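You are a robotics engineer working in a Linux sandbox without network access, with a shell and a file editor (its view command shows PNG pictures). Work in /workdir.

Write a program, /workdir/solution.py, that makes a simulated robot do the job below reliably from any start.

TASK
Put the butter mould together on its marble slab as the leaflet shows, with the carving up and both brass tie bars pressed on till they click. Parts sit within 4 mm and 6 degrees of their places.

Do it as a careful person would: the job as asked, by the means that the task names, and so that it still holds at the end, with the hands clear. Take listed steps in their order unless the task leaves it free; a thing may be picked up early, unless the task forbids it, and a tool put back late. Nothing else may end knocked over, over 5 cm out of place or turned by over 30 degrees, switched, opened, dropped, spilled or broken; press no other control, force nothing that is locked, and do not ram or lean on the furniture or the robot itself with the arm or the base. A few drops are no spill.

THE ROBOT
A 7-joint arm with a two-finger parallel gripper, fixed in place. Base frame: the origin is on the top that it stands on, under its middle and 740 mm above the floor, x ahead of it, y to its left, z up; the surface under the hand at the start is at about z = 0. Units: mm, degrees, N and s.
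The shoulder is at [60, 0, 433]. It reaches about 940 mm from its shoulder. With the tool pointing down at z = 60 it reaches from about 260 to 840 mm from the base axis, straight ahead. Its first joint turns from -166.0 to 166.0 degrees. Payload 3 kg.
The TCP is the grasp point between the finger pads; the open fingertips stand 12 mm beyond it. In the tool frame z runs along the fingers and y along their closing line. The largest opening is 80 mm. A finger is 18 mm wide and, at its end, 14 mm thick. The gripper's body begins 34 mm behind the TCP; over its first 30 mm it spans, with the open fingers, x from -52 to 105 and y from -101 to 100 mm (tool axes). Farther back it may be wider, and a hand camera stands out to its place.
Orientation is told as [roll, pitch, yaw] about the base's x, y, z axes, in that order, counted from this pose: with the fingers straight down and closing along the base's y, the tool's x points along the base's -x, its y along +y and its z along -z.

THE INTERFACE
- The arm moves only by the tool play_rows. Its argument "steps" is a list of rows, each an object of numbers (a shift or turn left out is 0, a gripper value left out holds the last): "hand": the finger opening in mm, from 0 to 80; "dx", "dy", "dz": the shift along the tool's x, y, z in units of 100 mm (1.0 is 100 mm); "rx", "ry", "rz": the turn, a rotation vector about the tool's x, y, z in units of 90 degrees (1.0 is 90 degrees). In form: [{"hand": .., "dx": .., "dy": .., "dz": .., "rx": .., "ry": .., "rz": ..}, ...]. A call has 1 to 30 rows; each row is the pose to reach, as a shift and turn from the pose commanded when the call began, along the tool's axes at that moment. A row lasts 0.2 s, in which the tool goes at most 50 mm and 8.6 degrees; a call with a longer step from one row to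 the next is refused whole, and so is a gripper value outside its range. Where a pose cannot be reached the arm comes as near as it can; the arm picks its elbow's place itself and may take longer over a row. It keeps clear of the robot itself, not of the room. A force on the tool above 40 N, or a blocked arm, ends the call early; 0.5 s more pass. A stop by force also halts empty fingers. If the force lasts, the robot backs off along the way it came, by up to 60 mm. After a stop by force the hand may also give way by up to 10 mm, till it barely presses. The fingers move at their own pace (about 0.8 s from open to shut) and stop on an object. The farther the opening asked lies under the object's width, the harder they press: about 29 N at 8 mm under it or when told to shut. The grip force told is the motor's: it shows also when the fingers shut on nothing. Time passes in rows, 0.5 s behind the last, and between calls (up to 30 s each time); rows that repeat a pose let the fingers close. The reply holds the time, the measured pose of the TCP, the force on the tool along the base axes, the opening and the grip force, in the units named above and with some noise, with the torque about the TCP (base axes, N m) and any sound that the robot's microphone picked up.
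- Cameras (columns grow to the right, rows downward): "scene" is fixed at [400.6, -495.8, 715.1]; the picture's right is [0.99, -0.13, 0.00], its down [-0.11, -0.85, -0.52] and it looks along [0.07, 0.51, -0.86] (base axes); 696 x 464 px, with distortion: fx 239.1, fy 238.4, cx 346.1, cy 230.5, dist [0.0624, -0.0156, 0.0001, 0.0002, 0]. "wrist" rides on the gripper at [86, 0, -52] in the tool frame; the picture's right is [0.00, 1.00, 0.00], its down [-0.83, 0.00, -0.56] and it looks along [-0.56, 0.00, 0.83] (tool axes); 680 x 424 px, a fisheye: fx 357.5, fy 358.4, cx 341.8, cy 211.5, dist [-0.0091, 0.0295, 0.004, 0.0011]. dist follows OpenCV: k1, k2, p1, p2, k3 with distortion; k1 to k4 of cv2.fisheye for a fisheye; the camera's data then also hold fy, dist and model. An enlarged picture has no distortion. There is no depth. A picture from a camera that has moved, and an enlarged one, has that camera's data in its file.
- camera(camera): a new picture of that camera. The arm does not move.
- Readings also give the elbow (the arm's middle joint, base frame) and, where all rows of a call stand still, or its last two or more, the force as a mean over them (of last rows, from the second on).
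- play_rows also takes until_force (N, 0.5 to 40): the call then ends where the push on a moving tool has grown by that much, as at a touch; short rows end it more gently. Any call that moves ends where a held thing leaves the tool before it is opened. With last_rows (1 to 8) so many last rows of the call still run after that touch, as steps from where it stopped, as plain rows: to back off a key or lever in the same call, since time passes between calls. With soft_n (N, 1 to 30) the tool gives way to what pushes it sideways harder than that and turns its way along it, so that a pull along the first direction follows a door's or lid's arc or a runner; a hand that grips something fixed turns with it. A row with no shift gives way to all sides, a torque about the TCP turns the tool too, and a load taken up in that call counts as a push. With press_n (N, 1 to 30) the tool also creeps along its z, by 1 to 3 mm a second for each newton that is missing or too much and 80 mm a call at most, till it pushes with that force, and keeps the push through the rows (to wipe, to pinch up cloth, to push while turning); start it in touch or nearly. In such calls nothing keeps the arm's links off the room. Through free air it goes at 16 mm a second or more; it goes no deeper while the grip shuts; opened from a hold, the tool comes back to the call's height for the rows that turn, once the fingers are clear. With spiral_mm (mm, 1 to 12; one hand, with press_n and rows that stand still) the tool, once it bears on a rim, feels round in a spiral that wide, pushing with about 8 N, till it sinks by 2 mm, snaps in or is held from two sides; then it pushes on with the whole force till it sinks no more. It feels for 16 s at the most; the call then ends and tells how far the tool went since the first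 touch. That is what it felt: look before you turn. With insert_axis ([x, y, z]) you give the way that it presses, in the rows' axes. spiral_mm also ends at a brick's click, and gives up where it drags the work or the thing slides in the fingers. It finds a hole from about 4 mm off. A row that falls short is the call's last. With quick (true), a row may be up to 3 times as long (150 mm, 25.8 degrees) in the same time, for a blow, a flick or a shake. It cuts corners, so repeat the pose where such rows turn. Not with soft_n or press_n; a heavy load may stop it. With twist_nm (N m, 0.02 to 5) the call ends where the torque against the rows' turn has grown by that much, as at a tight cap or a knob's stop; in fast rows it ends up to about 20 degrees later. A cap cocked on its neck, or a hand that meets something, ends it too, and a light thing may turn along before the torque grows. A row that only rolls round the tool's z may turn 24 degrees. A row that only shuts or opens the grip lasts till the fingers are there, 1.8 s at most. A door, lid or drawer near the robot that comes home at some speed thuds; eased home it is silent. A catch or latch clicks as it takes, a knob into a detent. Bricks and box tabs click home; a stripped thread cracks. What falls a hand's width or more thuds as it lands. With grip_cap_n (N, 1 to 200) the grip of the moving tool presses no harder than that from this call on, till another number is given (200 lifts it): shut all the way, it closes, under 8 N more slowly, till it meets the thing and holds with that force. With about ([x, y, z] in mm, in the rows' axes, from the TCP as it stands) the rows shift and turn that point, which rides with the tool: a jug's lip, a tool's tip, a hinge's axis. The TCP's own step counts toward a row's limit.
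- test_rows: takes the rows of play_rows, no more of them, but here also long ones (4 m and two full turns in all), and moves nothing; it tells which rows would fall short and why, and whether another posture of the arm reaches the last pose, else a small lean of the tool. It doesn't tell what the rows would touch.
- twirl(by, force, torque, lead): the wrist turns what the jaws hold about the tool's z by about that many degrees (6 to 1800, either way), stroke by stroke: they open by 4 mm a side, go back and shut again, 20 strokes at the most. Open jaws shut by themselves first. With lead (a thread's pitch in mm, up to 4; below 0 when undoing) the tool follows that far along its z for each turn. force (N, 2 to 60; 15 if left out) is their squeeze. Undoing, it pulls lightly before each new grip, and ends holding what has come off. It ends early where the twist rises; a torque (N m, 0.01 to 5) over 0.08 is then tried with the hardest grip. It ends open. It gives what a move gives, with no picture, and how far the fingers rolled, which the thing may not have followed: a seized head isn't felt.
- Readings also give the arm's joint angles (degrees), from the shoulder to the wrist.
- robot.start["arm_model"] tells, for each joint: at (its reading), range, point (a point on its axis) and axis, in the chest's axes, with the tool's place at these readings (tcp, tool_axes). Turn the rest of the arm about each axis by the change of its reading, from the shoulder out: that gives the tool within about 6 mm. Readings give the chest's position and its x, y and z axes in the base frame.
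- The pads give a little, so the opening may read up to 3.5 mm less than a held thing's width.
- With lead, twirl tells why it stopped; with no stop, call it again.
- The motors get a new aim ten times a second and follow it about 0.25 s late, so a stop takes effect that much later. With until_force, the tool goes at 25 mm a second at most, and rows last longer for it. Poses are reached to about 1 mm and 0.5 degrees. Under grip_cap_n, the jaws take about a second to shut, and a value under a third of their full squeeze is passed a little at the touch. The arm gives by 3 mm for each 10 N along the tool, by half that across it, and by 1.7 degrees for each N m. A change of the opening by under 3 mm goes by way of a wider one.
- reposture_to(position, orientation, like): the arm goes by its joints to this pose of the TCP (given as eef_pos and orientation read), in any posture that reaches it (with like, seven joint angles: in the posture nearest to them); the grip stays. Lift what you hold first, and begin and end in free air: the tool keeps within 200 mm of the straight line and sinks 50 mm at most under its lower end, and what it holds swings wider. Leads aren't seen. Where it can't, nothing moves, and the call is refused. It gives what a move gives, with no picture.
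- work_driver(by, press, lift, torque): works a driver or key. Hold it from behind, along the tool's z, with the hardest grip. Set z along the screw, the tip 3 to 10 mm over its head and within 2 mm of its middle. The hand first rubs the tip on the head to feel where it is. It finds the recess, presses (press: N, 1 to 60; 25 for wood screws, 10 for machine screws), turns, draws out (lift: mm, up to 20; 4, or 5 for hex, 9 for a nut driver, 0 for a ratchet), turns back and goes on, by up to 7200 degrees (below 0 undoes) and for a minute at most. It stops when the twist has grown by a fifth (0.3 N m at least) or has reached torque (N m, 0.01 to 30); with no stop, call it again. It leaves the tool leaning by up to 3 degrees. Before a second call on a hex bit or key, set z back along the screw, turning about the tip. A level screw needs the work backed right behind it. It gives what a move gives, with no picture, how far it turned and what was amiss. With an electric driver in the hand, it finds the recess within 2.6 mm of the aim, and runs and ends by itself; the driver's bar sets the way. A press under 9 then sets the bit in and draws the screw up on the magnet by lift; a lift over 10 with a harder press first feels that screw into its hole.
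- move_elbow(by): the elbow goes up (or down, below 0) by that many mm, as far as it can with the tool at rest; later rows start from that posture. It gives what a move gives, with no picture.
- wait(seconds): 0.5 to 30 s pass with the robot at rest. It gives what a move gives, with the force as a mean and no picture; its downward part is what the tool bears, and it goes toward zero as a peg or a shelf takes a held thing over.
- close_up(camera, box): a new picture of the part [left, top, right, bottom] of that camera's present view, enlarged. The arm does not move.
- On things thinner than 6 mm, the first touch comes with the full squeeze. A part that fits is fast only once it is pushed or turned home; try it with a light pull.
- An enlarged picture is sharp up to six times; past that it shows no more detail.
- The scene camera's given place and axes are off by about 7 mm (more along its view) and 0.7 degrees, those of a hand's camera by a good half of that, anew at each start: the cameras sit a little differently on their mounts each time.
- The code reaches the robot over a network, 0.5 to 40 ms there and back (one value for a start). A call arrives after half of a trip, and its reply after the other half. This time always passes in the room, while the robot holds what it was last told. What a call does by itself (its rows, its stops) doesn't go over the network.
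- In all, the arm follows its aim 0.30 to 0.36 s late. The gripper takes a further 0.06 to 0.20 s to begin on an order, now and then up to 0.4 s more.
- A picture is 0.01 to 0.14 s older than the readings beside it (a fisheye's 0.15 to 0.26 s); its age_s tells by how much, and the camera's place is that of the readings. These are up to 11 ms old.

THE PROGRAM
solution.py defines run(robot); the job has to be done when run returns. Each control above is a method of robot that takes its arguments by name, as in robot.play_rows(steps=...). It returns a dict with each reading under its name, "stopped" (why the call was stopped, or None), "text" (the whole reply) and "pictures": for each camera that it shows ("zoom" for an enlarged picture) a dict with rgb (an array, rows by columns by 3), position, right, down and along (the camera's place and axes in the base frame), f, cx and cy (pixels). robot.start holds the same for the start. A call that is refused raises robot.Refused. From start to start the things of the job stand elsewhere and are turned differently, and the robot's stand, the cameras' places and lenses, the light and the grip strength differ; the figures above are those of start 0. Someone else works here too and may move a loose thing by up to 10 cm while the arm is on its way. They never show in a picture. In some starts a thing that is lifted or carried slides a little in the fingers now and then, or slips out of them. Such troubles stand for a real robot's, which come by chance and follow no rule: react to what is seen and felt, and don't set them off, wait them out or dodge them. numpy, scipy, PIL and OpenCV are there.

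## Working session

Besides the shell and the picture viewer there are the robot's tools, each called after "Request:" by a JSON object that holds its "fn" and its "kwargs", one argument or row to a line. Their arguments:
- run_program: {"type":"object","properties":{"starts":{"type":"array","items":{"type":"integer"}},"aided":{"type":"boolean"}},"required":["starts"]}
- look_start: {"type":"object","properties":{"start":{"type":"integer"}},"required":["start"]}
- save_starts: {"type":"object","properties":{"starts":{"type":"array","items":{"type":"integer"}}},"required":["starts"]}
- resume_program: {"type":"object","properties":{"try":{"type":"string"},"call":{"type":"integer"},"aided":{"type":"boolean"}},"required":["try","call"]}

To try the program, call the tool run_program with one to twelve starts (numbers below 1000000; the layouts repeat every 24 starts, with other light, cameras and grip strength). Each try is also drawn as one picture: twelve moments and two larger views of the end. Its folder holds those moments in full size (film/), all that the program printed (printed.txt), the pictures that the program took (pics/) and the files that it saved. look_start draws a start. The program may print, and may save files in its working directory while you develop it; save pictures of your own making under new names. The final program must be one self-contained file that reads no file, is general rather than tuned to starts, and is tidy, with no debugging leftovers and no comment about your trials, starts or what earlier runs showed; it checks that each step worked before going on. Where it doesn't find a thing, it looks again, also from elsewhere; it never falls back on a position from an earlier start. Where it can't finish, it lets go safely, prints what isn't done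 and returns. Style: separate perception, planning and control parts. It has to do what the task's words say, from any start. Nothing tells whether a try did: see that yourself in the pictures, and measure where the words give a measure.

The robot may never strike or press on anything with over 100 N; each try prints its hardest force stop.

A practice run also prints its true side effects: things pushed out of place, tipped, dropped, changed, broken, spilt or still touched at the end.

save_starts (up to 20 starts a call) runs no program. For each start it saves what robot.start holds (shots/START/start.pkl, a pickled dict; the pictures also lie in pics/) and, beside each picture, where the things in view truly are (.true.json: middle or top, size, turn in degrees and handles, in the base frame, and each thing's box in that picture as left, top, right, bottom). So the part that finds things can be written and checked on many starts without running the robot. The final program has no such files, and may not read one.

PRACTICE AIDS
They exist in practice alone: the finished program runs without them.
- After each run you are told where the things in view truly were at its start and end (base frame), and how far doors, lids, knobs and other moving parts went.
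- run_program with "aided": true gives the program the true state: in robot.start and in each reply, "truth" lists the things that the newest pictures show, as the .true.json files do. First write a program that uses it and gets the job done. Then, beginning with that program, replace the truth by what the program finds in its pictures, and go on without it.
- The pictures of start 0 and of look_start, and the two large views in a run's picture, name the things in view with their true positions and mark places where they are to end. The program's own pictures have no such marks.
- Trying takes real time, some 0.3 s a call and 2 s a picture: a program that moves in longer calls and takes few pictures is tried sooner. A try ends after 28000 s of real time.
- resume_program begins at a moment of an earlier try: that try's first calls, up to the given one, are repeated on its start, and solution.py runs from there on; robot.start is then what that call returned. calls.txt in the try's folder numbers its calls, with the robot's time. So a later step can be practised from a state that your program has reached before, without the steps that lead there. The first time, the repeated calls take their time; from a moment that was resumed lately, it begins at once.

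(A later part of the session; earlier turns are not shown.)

```bash
cd /workdir; ls; ls runs | tail -15; cat tr.sh lg.sh build.sh; wc -l src/*.py
```

```text
build.sh
cal.pkl
cal0.txt
cal1.txt
cal_cases0.pkl
cal_cases1.pkl
chk.py
colstat.py
dbg.py
dev.py
dev_cal.py
dev_cal2.py
dev_cal3.py
dev_col.py
dev_det.py
dev_dims.py
dev_dims2.py
dev_fall.py
dev_fit0.py
dev_fit1.py
dev_held.py
dev_holes.py
dev_init.py
dev_looks.py
dev_maps.py
dev_maps2.py
dev_marks.py
dev_plan.py
dev_press.py
dev_press2.py
dev_probe.py
dev_reach.py
dev_reg.py
dev_right.py
dev_route.py
dev_seat.py
dev_stress.py
dev_touch.py
dev_truth.py
dev_why.py
drop.py
e1.py
e10.py
e11.py
e12.py
e2.py
e3.py
e4.py
e5.py
e6.py
e7.py
e8.py
e9.py
ed.py
exp1.py
explore_survey.py
final_v6.py
final_v7.py
kin0.py
layouts.pkl
lg.sh
lib0.py
mont.py
mover.py
pdrag.py
phys1.py
pics
probe1.py
probe2.py
probe3.py
runs
shots
showsurvey.py
solution.py
src
src_v1
src_v2
src_v3
src_v4
src_v5
src_v6
src_v7
start0
stress.txt
summ.py
t.py
t1.py
t10.py
t11.py
t12.py
t13.py
t14.py
t15.py
t16.py
t17.py
t18.py
t19.py
t2.py
t20.py
t21.py
t22.py
t23.py
t24.py
t25.py
t26.py
t27.py
t28.py
t29.py
t3.py
t30.py
t4.py
t5.py
t6.py
t7.py
t8.py
t9.py
t_drag.py
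tr.sh
v
051_start268
051_start272
051_start277
052_start284
052_start288
052_start289
052_start292
052_start294
052_start300
052_start308
052_start312
052_start313
052_start318
052_start324
052_start332
#!/bin/bash
# tr.sh runs : troubles only
for r in "$@"; do echo "== $r"; ./lg.sh $r | grep "Trying\|FORCED\|fallen\|put_down\|press_home\|slide(\|No \|blocked\|above 40\|While\|find_mould\|orient\|meet the\|REFUSED\|check_parts" | awk '{k=$0; if (index($0,"fallen")) {sub(/.*true/,"",k)} else if (index($0,"orient")) {k="o" int(NR/8)} else {gsub(/^ *#[0-9]+ (t[0-9]+)?/,"",k); k=substr(k,1,45)}; c[k]++; if (c[k]<=(index($0,"Trying")?3:1)) print}' | cut -c1-${W:-140} | head -${N:-30}; done
#!/bin/bash
# lg.sh run from to : condensed log between call numbers
grep -v "lower ->\|posture \|scene:" runs/$1/log.txt | awk -v a=${2:-0} -v b=${3:-99999} '{ if (match($0,/^ *#[0-9]+/)) { n=substr($0,RSTART,RLENGTH); gsub(/[ #]/,"",n); n+=0 } if (n>=a && n<=b) print }' | sed 's/the commanded pose is now the measured one//; s/out of reach, approached as far as the arm can: row [0-9]*//; s/  */ /g' | cut -c1-${W:-200}
#!/bin/bash
# build.sh [extra dev files]
cd /workdir; LC_ALL=C; export LC_ALL
cat $(ls src/*.py | sort) "$@" > solution.py && (cd /tmp && python3 -c "import sys; sys.path.insert(0,'/workdir'); import solution") && wc -l solution.py
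   165 src/a_geometry.py
   193 src/b_models.py
   322 src/c_vision.py
   193 src/ca_fallen.py
   502 src/d_scene.py
   677 src/e_planning.py
   353 src/f_control.py
   334 src/g_job.py
  2739 total
```

```bash
cd /workdir; ./tr.sh 052_start284 | cut -c1-220 | head -150
```

```text
== 052_start284
 orient ['0.288', '0.000'] up [ 0. 0. 100.]
#85 t138 put_down(P([ -19.9 -320.3 0. ] 30))
Trying again: the side board did not go in
Trying again: the side board did not go in
Trying again: the hand was held up on its way
Trying again: the side board slipped out of the fingers
 fallen side board -> [330.6 9.2 82.3] att 0 up [-25. -6. 97.] true None
#257 t417 find_mould()
Trying again: the slab was not seen at its place
Trying again: the end board did not go in
#419 t669 put_down(P([312.7 212. 0. ] -150))
Trying again: the end board did not go in
#546 t901 put_down(P([312.7 212. 0. ] 30))
```

```bash
cd /workdir; cat src/g_job.py
```

```text
# ======================================================================================
# The job
# ======================================================================================


class Job:
    PATIENCE = 40       # moves that may be made without getting a further part in

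    def __init__(self, robot):
        self.scene = Scene()
        self.planner = Planner(Kinematics(robot.start), self.scene)
        self.hand = Hand(robot, self.scene, self.planner)
        self.arm = self.hand.arm
        self.surveys = self.searches = 0
        self.keep_clear = None      # the place of a part whose neighbour is being put aside
        self.stuck = False          # whether a part in the mould has withstood pressing

    @contextmanager
    def heading_for(self, pose):
        """If the steps toward a pose of the tool fail, another way will be planned the next time."""
        try:
            yield
        except Trouble as trouble:
            if not isinstance(trouble, Slip):
                self.planner.shunned.append(pose)
            raise

    # ---- finding things

    def survey(self):
        """Views of the whole table, from other places each time."""
        poses = list(self.planner.survey_poses((0, 9, -9, 18, -18)[self.surveys % 5]))
        self.surveys += 1
        if gap(self.arm.pose, poses[0])[0] > gap(self.arm.pose, poses[3])[0]:
            poses = poses[3::-1] + poses[:3:-1]
        views = [self.hand.look_from(pose) for pose in poses if self.hand.clearance().way_out(pose)]
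        if not views:
            raise Trouble("there is no place to view the table from")
        return views

    def views_round(self, target, distance, swerves, pitches=(10,)):
        views = [self.hand.look_at(target, distance, swerve, pitch)
                 for swerve, pitch in zip(swerves, itertools.cycle(pitches))]
        return [view for view in views if view is not None]

    def explore(self):
        """Finds the things, and learns the camera's errors on the slab."""
        if self.arm.pose[2, 3] < 380:
            self.hand.move(shift(z=400 - self.arm.pose[2, 3]) @ self.arm.pose, 40)
        views = self.survey()
        self.hand.lens.learn_table(views)
        self.scene.find_room(views)
        if not self.scene.find_slab(views):
            raise Trouble("the slab was not found")
        self.calibrate()
        self.scene.find_stand(views)
        if self.scene.stand:
            views += self.views_round(self.scene.stand.middle() + 20 * UP, 300, (-60, 60))
            self.scene.find_stand(views)
        self.scene.find_parts(views)
        self.scene.leads = [(shape, None) for shape in Scene.KIT for _ in range(self.scene.missing(shape))]
        self.scene.explored = True

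    def calibrate(self):
        """Learns the camera's errors from close views of the slab; each further survey makes it less demanding."""
        slab, views = self.scene.slab, []
        for distance, swerve, pitch in ((330, -90, 15), (400, 0, 30), (230, 0, 10), (330, 90, 15)):
            view = self.hand.look_at(slab.middle(), distance, swerve, pitch)
            if view is not None:
                views.append(self.hand.look_closely(view, corners_of(slab.blocks())))
        fit = calibrate_mount(slab.pose, views) if views else Fit(slab.pose)
        if fit.support < max(0.85 - 0.1 * self.surveys, Scene.SUPPORT):
            self.hand.lens.mount, self.scene.slab = np.zeros(6), None
            raise Trouble("the slab was not where it seemed to be")
        self.scene.set_slab(fit.pose)

    def search(self, shape, place):
        """Looks for a missing part: first round the place where it was last known, then all over the table."""
        if self.scene.missing(shape) and (place is None or not self.search_near(shape, place)):
            places = self.scene.strays(shape, self.survey())
            places += [thing.middle() for thing in (self.scene.stand, self.scene.slab) if thing is not None]
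            if not any(self.search_near(shape, place) for place in places):
                print(f"No {shape.name} was found so far.")

    def search_near(self, shape, place):
        """Looks round a place, from other sides each time; tells whether the part was found."""
        swerves = np.array([-100, 0, 100]) + (0, 25, -25)[self.searches % 3]
        self.searches += 1
        views = self.views_round(place, 320, swerves, (0, -15, 0))
        self.scene.follow_stand(views)
        seats = self.planner.free_seats(shape) if shape is self.scene.next_shape() and not self.stuck else []
        part = self.scene.find_fallen(shape, place, views, seats) if views else None
        if part is None:
            return False
        if np.linalg.norm((part.middle() - place)[:2]) > 70 or part.attitude() != UPRIGHT or shape in MARKS:
            heading = yaw_of(part.pose) - self.planner.kinematics.bearing(part.middle())
            closer = self.views_round(part.middle(), 220, sorted(wrap(heading + np.array([-90, 90]))), (-10,))
            self.scene.remove(part)
            part = self.scene.find_fallen(shape, part.middle(), views + closer, seats)
            if part is None:
                return False
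            if shape in MARKS:
                self.scene.orient(part, views + closer)
        seat = self.planner.seat_under(part) if seats else None
        self.scene.review(part.blocks(), views, part)
        if seat is not None:
            self.scene.build_in(part, seat)
            self.press_home(part)
        return True

    def find_mould(self):
        """Looks for the slab round its last place, then all over the table; for that, the hand is emptied first."""
        views = self.views_round(self.scene.slab.middle(), 380, (-70, 0, 70))
        if self.scene.locate_mould(views) or self.scene.find_slab(views):
            return
        if self.hand.held is not None:
            self.keep_clear = self.scene.slab.middle()
            self.put_aside()
        elif not self.scene.find_slab(self.survey()):
            self.scene.slab_lost = False
            raise Trouble("the slab was not found again")

    def look_round(self):
        """Looks again at what the hand holds, and at the things round the place where it was held up."""
        place, self.hand.held_up = self.hand.held_up * (1, 1, 0) + 20 * UP, None
        if self.hand.held is not None:
            self.hand.look_at_held()
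        views = self.views_round(place, 380, (-70, 70))
        self.scene.follow_stand(views)
        self.scene.review([Box(shift(*place), np.full(3, 110.0))], views, self.hand.held)

    def sight(self, part, pose):
        """Goes to a pose near a part and looks; tells whether it and its neighbours were about as expected."""
        before, views = part.pose, [self.hand.look_from(pose)]
        if not self.scene.locate(part, views, 8):
            self.scene.forget(part)
            raise Trouble(f"the {part.shape.name} is no longer at its place")
        if part.shape is PLATE and part.attitude() == UPRIGHT:
            self.scene.orient(part, views)
        return is_near(before, part.pose, 15, 12) and not self.scene.leads

    # ---- taking a part

    def fetch(self, shape):
        """Makes one move toward holding a part of this shape; what has fallen is seen to first."""
        parts = self.scene.loose(shape)
        parts = (list(filter(self.scene.on_slab, self.scene.loose()))
                 or [part for part in parts if part.attitude() != UPRIGHT] or parts)
        plan = self.planner.next_move(parts)
        if plan is None:
            self.planner.shunned.clear()
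            self.scene.forget(parts[0])
            raise Trouble(f"the {parts[0].shape.name} cannot be reached")
        move, part = plan
        self.keep_clear = None if move.part is part else part.middle()
        (self.take if isinstance(move, Grasp) else self.slide)(move)

    def take(self, grasp):
        self.hand.set_opening(grasp.opening())
        with self.heading_for(grasp.pick()):
            if self.sight(grasp.part, grasp.hover()) and self.planner.can_pick(grasp, margin=0.5):
                self.hand.take(grasp)
                self.stuck = False

    def slide(self, slide):
        self.hand.set_opening(0)
        with self.heading_for(slide.part.pose @ slide.touch):
            if self.sight(slide.part, slide.hover()):
                self.hand.slide(slide)

    def put_aside(self):
        """Sets the held part on the table, as upright as its grip allows."""
        hand, part = self.hand, self.hand.held
        place = self.planner.parking(part, hand.grip, self.keep_clear)
        if place is None:
            self.planner.shunned.clear()
            raise Trouble(f"there is no room to put the {part.shape.name} down")
        with self.heading_for(place @ hand.grip):
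            grip = hand.grip
            hand.travel(shift(z=HOVER) @ place @ grip)
            hand.look_at_held()
            if is_near(grip, hand.grip, 12, 8) and self.planner.can_put_down(part, hand.grip, place):
                hand.put_down(place)

    # ---- building a part in

    def line_up(self, seat):
        """Brings the held part just over the entry of its seat; tells whether its grip still allows that."""
        hand, part = self.hand, self.hand.held
        entry = HANDLING[part.shape].entry

        def gate():
            return shift(z=entry + GATE) @ self.scene.slab.pose @ seat

        for height in (max(CRUISE + 5 - gate()[2, 3], 30), 0, 0, 0):
            target = shift(z=height) @ gate() @ hand.grip
            if height and not hand.clearance().way_out(target):
                target = (hand.clearance().way_out(gate() @ hand.grip) or [target])[-1]
            hand.travel(target)
            if not height:
                hand.settle(target, 0.5)
            seen = self.scene.locate_mould([hand.look_at_held()])
            if height and not seen:
                seen = self.scene.locate_mould(self.views_round(self.scene.slab.middle(), 300, (0,)))
            if not seen:
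                self.scene.slab_lost = True
                raise Trouble("the slab was not seen at its place")
            if not self.planner.can_set(part, hand.grip, self.scene.slab.pose @ seat, entry):
                return False
            if is_near(part.pose, gate(), 1.5, 1.0):
                break
        hand.settle(gate() @ hand.grip, 0.4)
        return True

    def insert(self, seat):
        """Lowers the held part from the gate into its seat, and lets go of it."""
        hand, part = self.hand, self.hand.held
        entry, target = HANDLING[part.shape].entry, self.scene.slab.pose @ seat @ hand.grip
        clicks = self.arm.clicks
        seated = hand.enter(target, entry)
        if part.shape is BAR:
            for force in (14, 21, 28):
                if seated and self.arm.clicks == clicks:
                    hand.lower(target, 12, 1.0, force)
            seated = self.arm.clicks > clicks
        height = (self.arm.pose - target)[2, 3]
        if not seated:
            part.misses += 1
            self.planner.missed.append(target)
            hand.rise(entry + GATE - height)
            raise Trouble(f"the {part.shape.name} did not go in")
        hand.let_go()
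        self.scene.build_in(part, seat)
        hand.rise(max(entry + GATE, 30))
        if abs(height) > 2 or not self.scene.is_home(part, [hand.look()]):
            self.press_home(part)

    def press_home(self, part):
        """Presses on a part in the mould, and feels whether it then stands at its proper height."""
        if self.scene.slab_lost:
            self.find_mould()
        for x in HANDLING[part.shape].pressing:
            touch = first(self.planner.touches(part, [(x, 0)]))
            if touch is not None and not -5 < self.hand.press_on(touch, 22) + self.scene.slab.pose[2, 3] < 3:
                self.stuck = True
                self.scene.forget(part)
                raise Trouble(f"the {part.shape.name} does not sit in its place")

    def bars_fast(self):
        return self.arm.clicks >= len(self.scene.built(BAR))

    def install(self, shape):
        """Makes one move toward having a further part of this shape in the mould."""
        if self.hand.held is not None:
            self.deliver(shape)
        elif self.scene.loose(shape):
            self.fetch(shape)
        else:
            self.search(shape, None)

    def deliver(self, shape):
        """Builds the held part in, if it has this shape and is held well for that; else sets it aside."""
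        part = self.hand.held
        wanted = part.shape is shape and part.misses < 2 and self.keep_clear is None
        seat = self.planner.seat_for(part, self.hand.grip) if wanted else None
        if seat is None:
            self.put_aside()
            return
        with self.heading_for(self.scene.slab.pose @ seat @ self.hand.grip):
            lined_up = self.line_up(seat)
        if lined_up:
            self.insert(seat)

    def inspect(self):
        """Looks the finished mould over from two sides, and presses on what seems to stand proud."""
        views = self.views_round(self.scene.slab.middle() + 50 * UP, 240, (-50, 50), (0,))
        for part in self.scene.built():
            if not self.scene.is_home(part, views) or (part.shape is BAR and not self.bars_fast()):
                self.press_home(part)

    # ---- the whole

    def assemble(self):
        """Tells whether the mould is finished."""
        moves = most = 0
        while moves < self.PATIENCE:
            moves += 1
            if len(self.scene.built()) > most:
                moves, most = 0, len(self.scene.built())
                self.planner.shunned.clear()
            try:
                if not self.scene.explored:
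                    self.explore()
                elif self.hand.held_up is not None:
                    self.look_round()
                elif self.scene.slab_lost:
                    self.find_mould()
                elif self.scene.leads and self.hand.held is None:
                    self.search(*self.scene.leads[0])
                    del self.scene.leads[0]
                elif self.scene.next_shape() is not None:
                    self.install(self.scene.next_shape())
                else:
                    self.inspect()
                    return True
            except Trouble as trouble:
                print(f"Trying again: {trouble}")
        return False

    def withdraw(self):
        """Puts down what is still in the hand, and moves the hand clear of the things."""
        for release in [self.put_aside] * 3 + [self.hand.put_down_here]:
            with suppress(Trouble):
                if self.hand.held is not None:
                    release()
        with suppress(Trouble):
            if self.scene.slab is not None:
                self.hand.look_at(self.scene.slab.middle(), 330)

    def report(self, inspected):
        undone = [f"{count - len(self.scene.built(shape))} {shape.name} not in place"
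                  for shape, count in Scene.KIT.items() if len(self.scene.built(shape)) < count]
        undone += [] if self.bars_fast() else ["a tie bar has not clicked"]
        undone += [] if inspected else ["the last check"]
        print("Not done: " + "; ".join(undone) if undone else "The butter mould is put together.")


def run(robot):
    job = Job(robot)
    inspected = job.assemble()
    job.withdraw()
    job.report(inspected)
```

```bash
cd /workdir; cat src/f_control.py
```

```text
# ======================================================================================
# Control
# ======================================================================================


class Trouble(Exception):
    """A step did not work."""


class Slip(Trouble):
    """The held part has left the fingers."""


class Arm:
    """The robot's own controls, in terms of poses."""

    ROW_TURN = 7.0
    ROWS = 30

    def __init__(self, robot):
        self.robot = robot
        self.clicks = 0         # how many catches were heard to take, less those heard to come loose
        self.read(robot.start)

    def read(self, reply):
        self.pose = shift(*reply["eef_pos"])
        self.pose[:3, :3] = Rotation.from_euler("xyz", reply["orientation"], degrees=True).as_matrix()
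        self.pose = self.pose @ TOOL_DOWN
        self.joints = np.array(reply["joint angles"], float)
        self.opening = reply["opening"]
        self.stopped = reply.get("stopped")
        sounds = " ".join(line for line in reply["text"].splitlines() if line.startswith("heard"))
        self.clicks += sounds.count("snap") + sounds.count("click") - sounds.count("pop")

    def ask(self, control, **arguments):
        try:
            return control(**arguments)
        except self.robot.Refused as refusal:
            raise Trouble(f"the robot refused: {refusal}") from None

    def rest(self):
        self.read(self.ask(self.robot.wait, seconds=0.5))

    def picture(self):
        """A picture of the hand's camera, taken once the arm has come to rest."""
        self.rest()
        return self.ask(self.robot.camera, camera="wrist")["pictures"]["wrist"]

    def enlarged(self, box):
        return self.ask(self.robot.close_up, camera="wrist", box=box)["pictures"]["zoom"]

    def play(self, steps, hand=None, **options):
        """Runs rows, given as poses in the tool's present frame."""
        rows = []
        for step in steps:
            values = np.r_[step[:3, 3] / 100, rotation_vector(step) / 90]
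            rows.append(dict(zip(("dx", "dy", "dz", "rx", "ry", "rz"), values.tolist())))
            if hand is not None:
                rows[-1]["hand"] = float(hand)
        self.read(self.ask(self.robot.play_rows, steps=rows, **options))

    def grip(self, opening):
        self.play([np.eye(4)] * 4, min(opening, WIDEST))

    def glide(self, target, stride=15.0, **options):
        """Goes straight to the target, `stride` mm a row; tells whether it got there without being stopped."""
        while True:
            step = inverse(self.pose) @ target
            distance, angle = gap(self.pose, target)
            count = int(np.ceil(max(distance / stride, angle / min(self.ROW_TURN, stride), 1)))
            self.play([blend(np.eye(4), step, (row + 1) / count) for row in range(min(count, self.ROWS))], **options)
            left = gap(self.pose, target)[0]
            if self.stopped or (left < 6 and count <= self.ROWS) or left > distance - stride:
                return not self.stopped and left < 6

    def follow(self, poses):
        """Goes through poses that are one row apart; tells whether it got to the end."""
        for leg in np.array_split(poses, -(-len(poses) // 24)) if poses else ():
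            self.play([inverse(self.pose) @ pose for pose in leg])
            if self.stopped or not is_near(self.pose, leg[-1], 6, 1.4):
                return False
        return True

    def settle(self, target, tolerance, **options):
        """Takes out the error that joint friction leaves after a move; tells whether nothing stopped it."""
        for _ in range(6):
            if is_near(self.pose, target, tolerance, 0.7 * tolerance):
                break
            if not self.glide(blend(self.pose, target, 0.7), 4, **options):
                return False
        return True

    def swing(self, pose, joints):
        """Goes by the joints, if the robot finds a way."""
        orientation = Rotation.from_matrix((pose @ TOOL_DOWN)[:3, :3]).as_euler("xyz", degrees=True)
        with suppress(self.robot.Refused):
            self.read(self.robot.reposture_to(position=pose[:3, 3].tolist(), orientation=orientation.tolist(),
                                              like=joints.tolist()))

    def vertical(self):
        """The way down, in the tool's frame."""
        return (-self.pose[2, :3]).tolist()


class Hand:
    """Moves about, looks, and takes and puts parts; it knows what it holds."""

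    def __init__(self, robot, scene, planner):
        self.arm = Arm(robot)
        self.scene = scene
        self.planner = planner
        self.lens = Lens()
        self.held = None        # the part between the fingers
        self.grip = None        # the tool's pose in that part's frame
        self.held_up = None     # the place where it met something, till it has looked there

    def load(self):
        return moved(self.held.shape.blocks, inverse(self.grip)) if self.held else []

    def clearance(self):
        return self.planner.clearance(self.arm.opening, self.held, load=self.load())

    def check_hold(self):
        """Keeps the held part's pose up to date, and notices when it is gone."""
        if self.held:
            self.held.pose = self.arm.pose @ inverse(self.grip)
            if self.arm.opening < 0.6 * width_at(self.held.shape, self.grip):
                part, self.held = self.held, None
                self.scene.forget(part)
                self.arm.grip(0)
                raise Slip(f"the {part.shape.name} slipped out of the fingers")

    # ---- moving

    def check_way(self, arrived):
        if not arrived:
            self.arm.rest()
        self.check_hold()
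        if not arrived:
            self.held_up = self.arm.pose[:3, 3]
            raise Trouble("the hand was held up on its way")

    def move(self, target, stride=15.0, **options):
        self.check_way(self.arm.glide(target, stride, **options))

    def settle(self, target, tolerance):
        self.check_way(self.arm.settle(target, tolerance, until_force=8))

    def rise(self, height):
        self.move(shift(z=height) @ self.arm.pose, 8)

    def back_off(self):
        """Draws the open hand back from a part; if the arm cannot go that way, upward."""
        start = self.arm.pose
        ways = (start @ shift(z=-HOVER), shift(z=HOVER) @ start @ shift(z=-HOVER / 2), shift(z=1.5 * HOVER) @ start)
        self.check_way(any(self.arm.glide(target, 8) for target in ways))

    def set_opening(self, opening):
        """Sets the empty fingers; if something is in their way, they first get clear of it."""
        self.arm.grip(opening)
        if self.arm.opening > opening + 3:
            self.arm.grip(self.arm.opening + RELEASE)
            self.back_off()
            self.arm.grip(opening)

    def travel(self, goal):
        """Goes to a pose by a way that keeps clear of the known things."""
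        clearance = self.clearance()
        way_in = clearance.way_out(goal)
        if way_in is None:
            raise Trouble("there is no way to the next pose")
        if is_near(self.arm.pose, goal, 60, 25) and clearance.can_glide([self.arm.pose, goal]):
            way_in = [goal, goal]
        else:
            self.cruise(way_in[-1], clearance)
        for corner in way_in[-2::-1]:
            if not is_near(self.arm.pose, corner, 2, 1):
                self.move(corner, 10, **({"until_force": 12} if clearance.lowest(corner) < CRUISE - 5 else {}))

    def cruise(self, pose, clearance):
        """Gets out into the open and goes to a roomy pose; if the arm keeps falling short, from a plain posture."""
        for attempt in range(4):
            for corner in (clearance.way_out(self.arm.pose) or [self.arm.pose, shift(z=40) @ self.arm.pose])[1:]:
                if not is_near(self.arm.pose, corner, 2, 1):
                    self.arm.glide(corner, 15)
                    self.check_hold()
            if attempt == 2:
                self.swing(clearance.unfolding(self.arm.joints))
            route = clearance.route(self.arm.pose, pose)
            arrived = route is not None and self.arm.follow(route)
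            self.check_way(not (route and self.arm.stopped))
            self.straighten(clearance)
            if arrived:
                return
        raise Trouble("the arm finds no way")

    def straighten(self, clearance):
        """Takes out, in small steps and with the tool at rest, the twist that the arm gathers as it follows rows."""
        pose, joints = self.arm.pose, clearance.posture(self.arm.pose)
        if joints is not None:
            count = int(np.abs(joints - self.arm.joints).max() / 30 + 0.5)
            self.swing((pose, like) for like in np.linspace(self.arm.joints, joints, count + 1)[1:])

    def swing(self, stations):
        """Goes by the joints through some poses, each in a given posture."""
        for pose, joints in stations:
            self.arm.swing(pose, joints)
            self.check_hold()

    # ---- looking

    def look(self):
        picture = self.arm.picture()
        self.check_hold()
        view = View(picture, self.lens, moved(finger_blocks(self.arm.opening), self.arm.pose) + ROBOT_FOOT)
        self.scene.check_parts(view, self.held)
        return view

    def look_closely(self, view, points):
        """An enlargement of the part of the present view that shows the points."""
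        pixels = view.project(points)
        low = np.maximum(pixels.min(axis=0) - 12, 0)
        high = np.minimum(pixels.max(axis=0) + 12, (view.width, view.height))
        return View(self.arm.enlarged([int(value) for value in (*low, *high)]), self.lens, view.covers)

    def look_from(self, pose):
        self.travel(pose)
        return self.look().behind(moved(self.load(), self.arm.pose))

    def look_at(self, target, distance, swerve=0.0, pitch=10.0):
        """A view of a point from about this distance, or None; the heading is counted from the way outward."""
        bearing = self.planner.kinematics.bearing(target)
        pose = self.clearance().viewpoint(target, distance, bearing + swerve, pitch)
        return None if pose is None else self.look_from(pose)

    def look_at_held(self):
        """Measures how the held part sits between the fingers; gives the view."""
        view = self.look()
        if self.scene.locate_held(self.held, self.arm.pose, [view]):
            self.grip = inverse(self.held.pose) @ self.arm.pose
        else:
            self.arm.grip(0)
            self.check_hold()
        return view

    # ---- handling parts

    def take(self, grasp):
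        """From its hover pose, grasps a part and lifts it."""
        part, pick = grasp.part, grasp.pick()
        self.move(pick @ shift(z=-0.6 * HOVER), 5, until_force=8)
        self.settle(pick @ shift(z=-0.6 * HOVER), 1.2)
        if self.arm.glide(pick, 3, until_force=6):
            self.arm.settle(pick, 0.8, until_force=8)
        self.check_way(is_near(self.arm.pose, pick, 3.5, 3))
        self.arm.grip(0)
        if self.arm.stopped:
            self.arm.glide(shift(z=2) @ self.arm.pose, 2)
            self.arm.grip(0)
        if self.arm.stopped or abs(self.arm.opening - grasp.width()) > 4:
            self.arm.grip(max(grasp.opening(), self.arm.opening + RELEASE))
            self.scene.forget(part)
            self.back_off()
            raise Trouble(f"the fingers missed the {part.shape.name}")
        error = inverse(pick) @ self.arm.pose
        self.held, self.grip = part, grasp.grip @ shift(error[0, 3], 0, error[2, 3])
        self.move(shift(z=25) @ self.arm.pose, 4)
        self.move(shift(z=HOVER) @ pick, 10)

    def let_go(self):
        part, self.held = self.held, None
        self.arm.grip(width_at(part.shape, self.grip) + RELEASE)

    def lower(self, target, depth, stride, force):
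        """Goes straight down till the hand is `depth` under the target, or meets something; tells the height left."""
        start = (self.arm.pose - target)[2, 3]
        for height in np.linspace(start, -depth, int(np.ceil(abs(start + depth) / (12 * stride))) + 1)[1:]:
            aim = blend(shift(z=target[2, 3] - self.arm.pose[2, 3]) @ self.arm.pose, target, 0.6)
            self.arm.glide(shift(z=height) @ aim, stride, until_force=force)
            self.check_hold()
            if self.arm.stopped:
                break
        return (self.arm.pose - target)[2, 3]

    def feel_in(self):
        """Feels for the opening under the held part; tells whether it did so without straying."""
        start = self.arm.pose
        self.arm.play([np.eye(4)] * 3, press_n=5, spiral_mm=3.5, insert_axis=self.arm.vertical())
        self.check_hold()
        return np.linalg.norm((self.arm.pose - start)[:2, 3]) < 6

    def enter(self, target, entry):
        """Lowers the held part into a seat that begins `entry` above the target; tells whether it went in."""
        slack = min(5, entry - 4)
        if self.lower(shift(z=entry) @ target, 4, 0.9, 4) > -3 and self.arm.stopped and not self.feel_in():
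            return False
        return self.lower(target, 4, 1.5, 8) < slack or (self.feel_in() and self.lower(target, 4, 1.5, 8) < slack + 1)

    def put_down(self, place):
        """From above it, sets the held part down at a place on the table."""
        part, target = self.held, place @ self.grip
        self.lower(shift(z=10) @ target, 0, 5, 5)
        if not self.arm.stopped:
            self.settle(shift(z=10) @ target, 0.6)
            self.lower(target, 10, 1.0, 3)
        height = (self.arm.pose - target)[2, 3]
        self.let_go()
        part.pose = settled(part.shape, place)
        if part.misses or abs(height) > 4 or lowest(part.blocks()) > 0.5 or np.abs(part.pose[2, :3]).max() < 0.999:
            self.scene.forget(part)
        self.back_off()

    def put_down_here(self):
        """Sets the held part on whatever is under it."""
        self.put_down(shift(z=-lowest(self.held.blocks())) @ self.held.pose)

    def drag(self, touch, step, force):
        """Presses on a part's top and draws it along, as long as the fingertips stay on it and nothing stops them."""
        self.lower(touch, 8, 1.0, 4)
        stride = 2.5 * self.arm.pose[:3, :3].T @ unit(step)
        rows = [shift(*count * stride) for count in (0, 0, 1, 2, 3, 4, 5, 6)]
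        for _ in range(round(np.linalg.norm(step) / 15)):
            if self.arm.pose[2, 3] < touch[2, 3] - 6:
                break
            self.arm.play(rows, press_n=force, insert_axis=self.arm.vertical())
            if self.arm.stopped:
                break

    def slide(self, slide):
        """From its hover pose, moves a part along the table with the shut fingertips."""
        part, touch = slide.part, slide.part.pose @ slide.touch
        self.move(shift(z=15) @ touch, 4, until_force=6)
        if slide.on_top:
            self.drag(touch, slide.step, 8 if part.shape.material == "brass" else 4.5)
        else:
            self.move(touch, 2, until_force=4)
            self.arm.glide(shift(*slide.step) @ touch, 3, until_force=8)
            self.arm.glide(shift(*-4 * unit(slide.step)) @ self.arm.pose, 2)
        part.pose = shift(*(self.arm.pose - touch)[:2, 3]) @ part.pose
        self.scene.forget(part)
        self.rise(40)

    def press_on(self, touch, force):
        """Presses with the shut fingertips where the pose `touch` has them; tells how far above it they stopped."""
        self.set_opening(0)
        self.travel(shift(z=40) @ touch)
        self.lower(shift(z=12) @ touch, 0, 3, 5)
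        self.lower(touch, 6, 1.2, 4)
        height = self.lower(touch, 12, 1.2, force)
        self.rise(40 - height)
        return height
```

```bash
cd /workdir; W=170 ./lg.sh 052_start284 0 300; cat runs/052_start284/printed.txt | tail -20; ls runs/052_start284
```

```text
#0 t0 explore()
#1 t2 survey()
#41 t62 calibrate()
 carved plate -> True [-0.3 -0.1 0. 0. -0. -0. ] sup 0.72 n607 d0.2
 butter press -> True [-1. 0.9 0. -0. -0. 0.9] sup 0.75 n674 d0.2
#65 t98 take(G(carved plate at [ 205.7 -137.5] grip [-30. 0. 18.1] [ 0. -20. 0.] roll 0))
 carved plate -> True [ 0.8 -1. -0. -0. 0. -0. ] sup 0.97 n204 d0.2
 orient ['0.288', '0.000'] up [ 0. 0. 100.]
#77 t128 put_aside()
 carved plate -> True [-0.2 0.2 0.6 -0.2 0.2 -0.7] sup 0.81 n117 d0.3
#85 t138 put_down(P([ -19.9 -320.3 0. ] 30))
#91 t152 take(G(carved plate at [ -19.9 -320.3] grip [ 0. 0. 15.] [0. 0. 0.] roll 0))
 carved plate -> True [-0.6 0.2 0. -0. -0. 0.6] sup 0.85 n277 d0.1
 orient ['0.372', '0.000'] up [ 0. -0. 100.]
#101 t171 line_up(P([ 0. 0. 24.] 0))
 carved plate -> True [ 0.1 -0.8 -5. -0.2 -0. -0.1] sup 0.83 n289 d0.4
 mould -> True [0.2 0.1 0. ] z0.2 sup 0.87 n134 d0.3
 carved plate -> True [ 0.1 -0.4 -0.2 -0. -0. 0. ] sup 0.84 n307 d0.3
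 mould -> True [ 0.2 -0.1 -0.1] z0.0 sup 0.87 n194 d0.2
#125 t204 insert(P([ 0. 0. 24.] 0))
 mould -> True [-0.3 -0.1 0. ] z-0.1 sup 0.90 n279 d0.1
 seating [-0.1 -0.2 0.3 -0.2 0. 0. ] sup 0.83 n310 d0.5
#131 t213 take(G(side board at [741. 228.3] grip [-30. 0. 38.] [0. 0. 0.] roll 0))
 side board -> True [-1.4 0.5 0. 0. -0. -0.2] sup 0.93 n229 d0.2
#145 t240 line_up(P([ 0. -39. 24.] 0))
 side board -> True [ 1.2 -0.1 0.2 0.3 0.1 0.4] sup 0.84 n128 d0.7
 mould -> True [-0.1 -0. -0. ] z-0.2 sup 0.88 n422 d0.2
 side board -> True [-0.1 -0.1 0.1 0.1 0.1 0.1] sup 0.86 n127 d0.7
 mould -> True [ 0.2 -0.2 -0. ] z-0.2 sup 0.82 n469 d0.2
#160 t259 insert(P([ 0. -39. 24.] 0))
#162 t264 feel_in()
 #163 play_rows pos [359.0, 47.1, 96.5] op 17.8: the tool went since the first touch: [-1.4, -0.6, -17.4] | stopped in row 3: it sank and bears again, or is held from two
Trying again: the side board did not go in
#167 t278 line_up(P([ 0. -39. 24.] 0))
 side board -> True [ 0.6 -0.1 0.3 -0. -1.1 0. ] sup 0.87 n127 d0.7
 mould -> True [-0.3 -0.1 -0. ] z-0.3 sup 0.83 n451 d0.2
 side board -> True [ 0.2 -0. 0.1 -0.1 -0.1 -0.5] sup 0.90 n126 d0.7
 mould -> True [0.2 0.5 0. ] z-0.4 sup 0.82 n474 d0.2
#182 t292 insert(P([ 0. -39. 24.] 0))
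 mould -> True [ 0.2 -0.4 -0. ] z-0.4 sup 0.84 n531 d0.1
 seating [ 0.7 -0.5 -0.4 -0.1 -0.4 -0.1] sup 0.91 n206 d0.9
#191 t312 take(G(side board at [448.5 297.8] grip [30. -0. 38.] [ 31.3 -0. 177.3] roll 0))
 side board -> True [ 0.8 0.3 0. 0. 0. -0.1] sup 0.96 n263 d0.2
#205 t341 line_up(P([ 0. 39. 24.] 180))
 side board -> True [-0.8 0.1 0.3 0.1 -0.1 0.7] sup 0.92 n70 d0.9
 mould -> True [-0.7 -0.3 -0.2] z0.2 sup 0.81 n500 d0.1
 side board -> True [ 0.1 0. -0.2 0. -0.1 -0. ] sup 0.92 n70 d0.9
 mould -> True [ 0. -0.1 -0. ] z0.3 sup 0.79 n536 d0.1
#228 t370 insert(P([ 0. 39. 24.] 180))
#230 t376 feel_in()
 #231 play_rows pos [305.1, -7.7, 107.0] op 18.1: the tool went since the first touch: [-0.5, -0.2, -6.0] | stopped in row 3: it sank and bears again, or is held from two
Trying again: the side board did not go in
#233 t382 line_up(P([ 0. 39. 24.] 180))
 side board -> True [ 4.6 -0.2 -13.2 -0.3 -5. -0.7] sup 0.56 n70 d1.5
 mould -> True [-2.7 -3.1 -0.2] z-2.2 sup 0.52 n476 d0.3
Trying again: the hand was held up on its way
#238 t388 look_round()
 side board -> True [ 7.5 0.1 -7. 0. -10.5 0.7] nofit 0.18/1.7 0.31/1.6
 #243 play_rows pos [348.1, -3.5, 184.2] op 0.0: stopped in row 4: the held thing left the tool; 
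Trying again: the side board slipped out of the fingers
#245 t395 search(side board, [335.7 18.3 20. ])
 fallen side board -> [330.6 9.2 82.3] att 0 up [-25. -6. 97.] true None
 mould -> False [0. 0. 0.] z-2.2 nofit 0.19/0.2 0.39/0.2
#257 t417 find_mould()
 mould -> True [-3.9 0.5 4.6] z0.1 sup 0.46 n1877 d0.2
#268 t436 take(G(side board at [324. 10.4] grip [-12. 0. 38.] [ 0. 20. 0.] roll 0))
 side board -> True [-0.1 0.1 -0. -0. -0. 0.1] sup 0.88 n215 d0.2
#278 t457 line_up(P([ 0. 39. 24.] 180))
 side board -> True [-0.2 0.1 0.2 -0.5 0. -0.3] sup 0.91 n91 d1.0
 mould -> False [0. 0. 0.] z0.1 sup 0.46 n1877 d0.2
 mould -> False [0. 0. 0.] z0.1 sup 0.46 n1877 d0.2
Trying again: the slab was not seen at its place
#288 t474 find_mould()
 mould -> False [0. 0. 0.] z0.1 sup 0.46 n1877 d0.2
#297 t488 line_up(P([ 0. 39. 24.] 180))
 side board -> True [ 0. 0.1 0.1 -0.1 0. 0.1] sup 0.92 n90 d1.0
 mould -> True [ 0.9 -0.3 -0.3] z-0.2 sup 0.73 n423 d0.3
 side board -> True [-0.4 0. 0.4 -0. -0. -0. ] sup 0.92 n90 d1.0
 mould -> True [ 0.1 -0.1 -0.1] z0.2 sup 0.74 n409 d0.3
Not done: 1 end board not in place; 2 tie bar not in place; 1 butter press not in place; the last check
END calls 862 t 1446.9 cpu 84
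calls.txt
falls.pkl
film
film.png
log.txt
looks.pkl
pics
printed.txt
solution.py
```

```bash
cd /workdir; W=190 ./lg.sh 052_start284 300 900
```

```text
#315 t511 insert(P([ 0. 39. 24.] 180))
 mould -> True [-0.1 0.1 0.1] z-0.0 sup 0.77 n495 d0.1
 seating [ 0. 0.4 0.3 -0.3 -0.5 -0.1] sup 0.95 n183 d1.2
#325 t531 take(G(end board at [425. 155.7] grip [-12. 0. 40.] [ 0. 0. 180.] roll 0))
 end board -> True [-0.4 -0.1 -0. 0. -0. -0.1] sup 0.77 n74 d0.4
#335 t550 line_up(P([-60. 0. 24.] 90))
 end board -> True [-2.1 0. -0.9 0.2 -0.3 -0.7] sup 0.80 n94 d0.9
 mould -> True [-0.2 -0.2 0.1] z-0.0 sup 0.71 n717 d0.1
 end board -> True [-0.2 0. 0. 0. -0.4 0.3] sup 0.82 n90 d0.9
 mould -> True [-0.1 -0.2 0. ] z0.4 sup 0.65 n788 d0.1
#347 t562 insert(P([-60. 0. 24.] 90))
 mould -> True [ 0.3 0.2 -0.1] z0.2 sup 0.69 n811 d0.1
 seating [-0.3 -0.4 0.6 0.2 -0.1 0. ] sup 0.67 n60 d1.7
#355 t580 take(G(end board at [432.3 198.8] grip [-12. 0. 40.] [-31.3 0. 177.3] roll 0))
 end board -> True [-0.2 -0.9 0. 0. -0. 0.5] sup 0.65 n74 d0.3
#368 t602 line_up(P([60. 0. 24.] 90))
 end board -> True [-0.9 0. -0.5 0.4 0.1 -0.7] sup 0.86 n46 d1.0
 mould -> True [-0.5 -0.3 -0.2] z-0.2 sup 0.81 n664 d0.1
 end board -> True [ 1.1 -0. -0.1 -0. -1. 0.2] sup 0.89 n46 d1.0
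 mould -> True [-0.1 -0. 0.1] z-0.1 sup 0.78 n627 d0.1
 end board -> True [ 1.8 -0. -0.1 0.2 -1.3 -0.1] sup 0.89 n46 d1.0
 mould -> True [0.1 0.4 0.1] z-0.0 sup 0.75 n652 d0.1
 end board -> True [ 1.6 -0. -1.2 0.1 -2.2 0. ] sup 0.88 n46 d1.0
 mould -> True [ 0. -0. -0.] z-0.0 sup 0.75 n656 d0.1
#401 t632 insert(P([60. 0. 24.] 90))
#403 t636 feel_in()
 #404 play_rows pos [309.0, 66.9, 112.5] op 9.6: the tool went since the first touch: [3.4, -4.2, -1.6]
Trying again: the end board did not go in
#406 t656 line_up(P([60. 0. 24.] 90))
 end board -> True [-8.6 -0.1 0.3 -0.3 9.7 0.5] sup 0.89 n42 d1.1
 mould -> True [-0.3 0.2 0. ] z-0.1 sup 0.79 n594 d0.1
 end board -> True [ 0. 0.1 0.8 -0. -0.2 -0.1] sup 0.91 n42 d1.1
 mould -> True [ 0.1 -0.1 0. ] z0.1 sup 0.81 n610 d0.1
#414 t664 put_aside()
 end board -> True [ 0.2 0. 0.4 0.5 -0.1 -0.4] sup 0.88 n42 d1.1
#419 t669 put_down(P([312.7 212. 0. ] -150))
#429 t686 search(end board, [312.7 212. 20. ])
 fallen end board -> [311.8 212.5 26. ] att 0 up [ 0. 0. 100.] true None
#439 t700 take(G(end board at [311.8 212.5] grip [-12. 0. 40.] [-31.3 0. 177.3] roll 0))
 end board -> True [ 0.5 0.2 -0. -0. 0. 0.3] sup 0.90 n74 d0.3
#450 t729 line_up(P([60. 0. 24.] 90))
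 end board -> True [-0.1 0. -0.4 0.6 0. -0.7] sup 0.86 n46 d1.0
 mould -> True [ 0.3 -0. -0. ] z0.4 sup 0.79 n670 d0.1
 end board -> True [ 1.5 -0. 0. -0.3 -1.5 0.5] sup 0.86 n46 d1.0
 mould -> True [-0.3 -0.1 0. ] z0.1 sup 0.79 n628 d0.1
 end board -> True [ 2.3 -0. 1.9 0.4 -1.3 -0.3] sup 0.81 n50 d1.0
 mould -> True [ 0.2 0.2 -0.1] z0.1 sup 0.73 n655 d0.1
 end board -> True [ 1.7 -0. -1.1 -0.2 -2.4 0.4] sup 0.84 n48 d1.0
 mould -> True [-0.2 -0.1 0. ] z0.2 sup 0.77 n659 d0.1
#487 t763 insert(P([60. 0. 24.] 90))
#488 t765 feel_in()
 #489 play_rows pos [306.5, 70.8, 113.6] op 9.6: the tool went since the first touch: [0.1, -0.3, -0.8]
#490 t784 feel_in()
 #491 play_rows pos [309.0, 68.1, 112.8] op 9.7: the tool went since the first touch: [3.1, -3.1, -0.6]
Trying again: the end board did not go in
#493 t804 line_up(P([60. 0. 24.] 90))
 end board -> True [-15.8 -0.1 3.8 0. 18.8 0. ] sup 0.94 n46 d1.1
 mould -> True [-0.1 -0. -0.1] z0.8 sup 0.76 n598 d0.1
#496 t806 put_aside()
 end board -> True [ 0.2 0. -0.2 0.3 -0.1 -0.2] sup 0.89 n46 d1.1
#502 t814 put_down(P([312.7 212. 0. ] -150))
#507 t825 search(end board, [312.7 212. 20. ])
 fallen end board -> [313.8 212.9 26. ] att 0 up [ 0. 0. 100.] true None
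#521 t853 take(G(end board at [313.8 212.9] grip [12. 0. 40.] [0. 0. 0.] roll 0))
 end board -> True [ 0. -0.1 -0. -0. 0. 0.1] sup 0.84 n78 d0.3
#532 t879 line_up(P([60. 0. 24.] -90))
 end board -> True [ 0.8 -0. -1. -0.1 0.5 -0.8] sup 0.86 n92 d0.8
 mould -> True [ 0. 0. -0.1] z0.1 sup 0.72 n740 d0.1
#537 t888 put_aside()
 end board -> True [-0. 0.1 -0.1 -0.1 0. -0. ] sup 0.76 n92 d0.8
#546 t901 put_down(P([312.7 212. 0. ] 30))
#557 t919 take(G(end board at [312.7 212. ] grip [12. 0. 40.] [0. 0. 0.] roll 0))
 end board -> True [-1. 0.6 -0. 0. 0. 0.8] sup 0.85 n78 d0.3
#568 t938 line_up(P([60. 0. 24.] -90))
 end board -> True [ 1.1 0. -0.8 -0.2 0.2 -0.7] sup 0.84 n94 d0.8
 mould -> True [ 0.1 -0.2 -0. ] z0.2 sup 0.73 n730 d0.1
#573 t948 put_aside()
 end board -> True [ 0.1 0.2 -0.5 -0.1 0.2 -0.3] sup 0.77 n92 d0.8
#581 t960 put_down(P([312.7 212. 0. ] 30))
#593 t979 take(G(end board at [312.7 212. ] grip [12. 0. 40.] [0. 0. 0.] roll 0))
 end board -> True [-0.9 0.9 -0. 0. 0. 1. ] sup 0.87 n78 d0.3
#604 t998 line_up(P([60. 0. 24.] -90))
 end board -> True [ 1.1 -0. -1. -0.1 0.4 -0.8] sup 0.87 n94 d0.8
 mould -> True [0.1 0.2 0. ] z0.1 sup 0.69 n727 d0.1
#609 t1007 put_aside()
 end board -> True [-0.5 0.1 -0.3 -0.1 0.1 -0.2] sup 0.73 n92 d0.9
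#617 t1019 put_down(P([312.7 212. 0. ] 30))
#624 t1034 take(G(end board at [312.7 212. ] grip [12. 0. 40.] [0. 0. 0.] roll 0))
 end board -> True [-2.3 0.3 -0. 0. 0. 0.7] sup 0.86 n78 d0.3
#634 t1052 line_up(P([60. 0. 24.] -90))
 end board -> True [ 2.1 -0. -0.8 -0.2 -0.2 -0.8] sup 0.86 n94 d0.8
 mould -> True [-0.1 -0.2 0. ] z0.2 sup 0.77 n658 d0.1
#639 t1060 put_aside()
 end board -> True [-0.4 0.2 -0.3 -0.1 0.5 -0.3] sup 0.81 n92 d0.8
#648 t1073 put_down(P([312.7 212. 0. ] 30))
#654 t1086 take(G(end board at [312.7 212. ] grip [12. 0. 40.] [0. 0. 0.] roll 0))
 end board -> True [-2.1 0.6 -0. 0. 0. 0.9] sup 0.83 n78 d0.3
#665 t1106 line_up(P([60. 0. 24.] -90))
 end board -> True [ 1.3 0. -0.8 -0.2 0.5 -0.9] sup 0.86 n94 d0.8
 mould -> True [ 0.2 0.1 -0.1] z0.1 sup 0.72 n745 d0.1
#670 t1112 put_aside()
 end board -> True [-0.3 0.1 0.2 -0.1 0.1 0.3] sup 0.75 n92 d0.8
#677 t1121 put_down(P([312.7 212. 0. ] 30))
#685 t1137 take(G(end board at [312.7 212. ] grip [12. 0. 40.] [0. 0. 0.] roll 0))
 end board -> True [-1.4 0.5 -0. 0. 0. 1. ] sup 0.85 n78 d0.3
#695 t1155 line_up(P([60. 0. 24.] -90))
 end board -> True [ 3.1 0. -10.2 -0.2 -0.8 -0.4] sup 0.87 n96 d0.5
 mould -> True [-0.2 0. 0. ] z0.1 sup 0.73 n665 d0.1
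#700 t1162 put_aside()
 end board -> True [ 0.5 0.1 -0.3 -0.2 -0.2 -0.4] sup 0.81 n94 d0.6
#706 t1171 put_down(P([312.7 212. 0. ] 30))
#713 t1186 take(G(end board at [312.7 212. ] grip [12. 0. 40.] [0. 0. 0.] roll 0))
 end board -> True [-0.8 0.8 -0. 0. 0. 0.7] sup 0.87 n78 d0.3
#723 t1204 line_up(P([60. 0. 24.] -90))
 end board -> True [ 1. -0. -1.2 -0.2 0.3 -0.8] sup 0.84 n94 d0.8
 mould -> True [0. 0.1 0. ] z0.1 sup 0.73 n659 d0.1
#728 t1213 put_aside()
 end board -> True [-0.2 0.1 -0.1 -0.1 0.3 -0.1] sup 0.78 n92 d0.8
#736 t1225 put_down(P([312.7 212. 0. ] 30))
#742 t1238 take(G(end board at [312.7 212. ] grip [12. 0. 40.] [0. 0. 0.] roll 0))
 end board -> True [-1. 0.3 -0. -0. 0. 0.7] sup 0.85 n78 d0.3
#754 t1259 line_up(P([60. 0. 24.] -90))
 end board -> True [ 0.3 -0.1 -1.2 -0.1 0.3 -0.6] sup 0.85 n94 d0.8
 mould -> True [-0.2 0.1 0. ] z-0.0 sup 0.77 n668 d0.1
#759 t1268 put_aside()
 end board -> True [ 0.3 0.1 -0.1 -0.2 0.5 -0.3] sup 0.80 n92 d0.8
#767 t1280 put_down(P([312.7 212. 0. ] 30))
#774 t1295 take(G(end board at [312.7 212. ] grip [12. 0. 40.] [0. 0. 0.] roll 0))
 end board -> True [-1.3 0.3 -0. 0. 0. 1.1] sup 0.84 n78 d0.3
#784 t1314 line_up(P([60. 0. 24.] -90))
 end board -> True [ 1.2 0.1 -0.8 -0.2 0.2 -1. ] sup 0.86 n92 d0.8
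 mould -> True [ 0.3 -0.1 0. ] z0.2 sup 0.71 n660 d0.1
#789 t1322 put_aside()
 end board -> True [-0.2 0.1 0. -0. 0.2 0.2] sup 0.75 n92 d0.8
#798 t1336 put_down(P([312.7 212. 0. ] 30))
#806 t1351 take(G(end board at [312.7 212. ] grip [12. 0. 40.] [0. 0. 0.] roll 0))
 end board -> True [-1.2 0.4 -0. 0. 0. 0.6] sup 0.85 n78 d0.3
#818 t1372 line_up(P([60. 0. 24.] -90))
 end board -> True [ 1. 0. -1.1 -0.1 0. -0.8] sup 0.87 n92 d0.8
 mould -> True [ 0. 0.1 -0. ] z0.1 sup 0.73 n666 d0.1
#823 t1380 put_aside()
 end board -> True [-0.2 0.1 0.2 -0.1 0.2 0.2] sup 0.73 n92 d0.8
#831 t1393 put_down(P([312.7 212. 0. ] 30))
#838 t1408 take(G(end board at [312.7 212. ] grip [12. 0. 40.] [0. 0. 0.] roll 0))
 end board -> True [-1.7 1. -0. -0. 0. 0.2] sup 0.84 n78 d0.3
#849 t1427 withdraw()
#849 t1427 put_aside()
 end board -> True [ 0.7 0.1 -0.9 -0.3 0.4 -1. ] sup 0.80 n94 d0.8
#852 t1429 put_down(P([312.7 212. 0. ] 30))
Not done: 1 end board not in place; 2 tie bar not in place; 1 butter press not in place; the last check
END calls 862 t 1446.9 cpu 84
```

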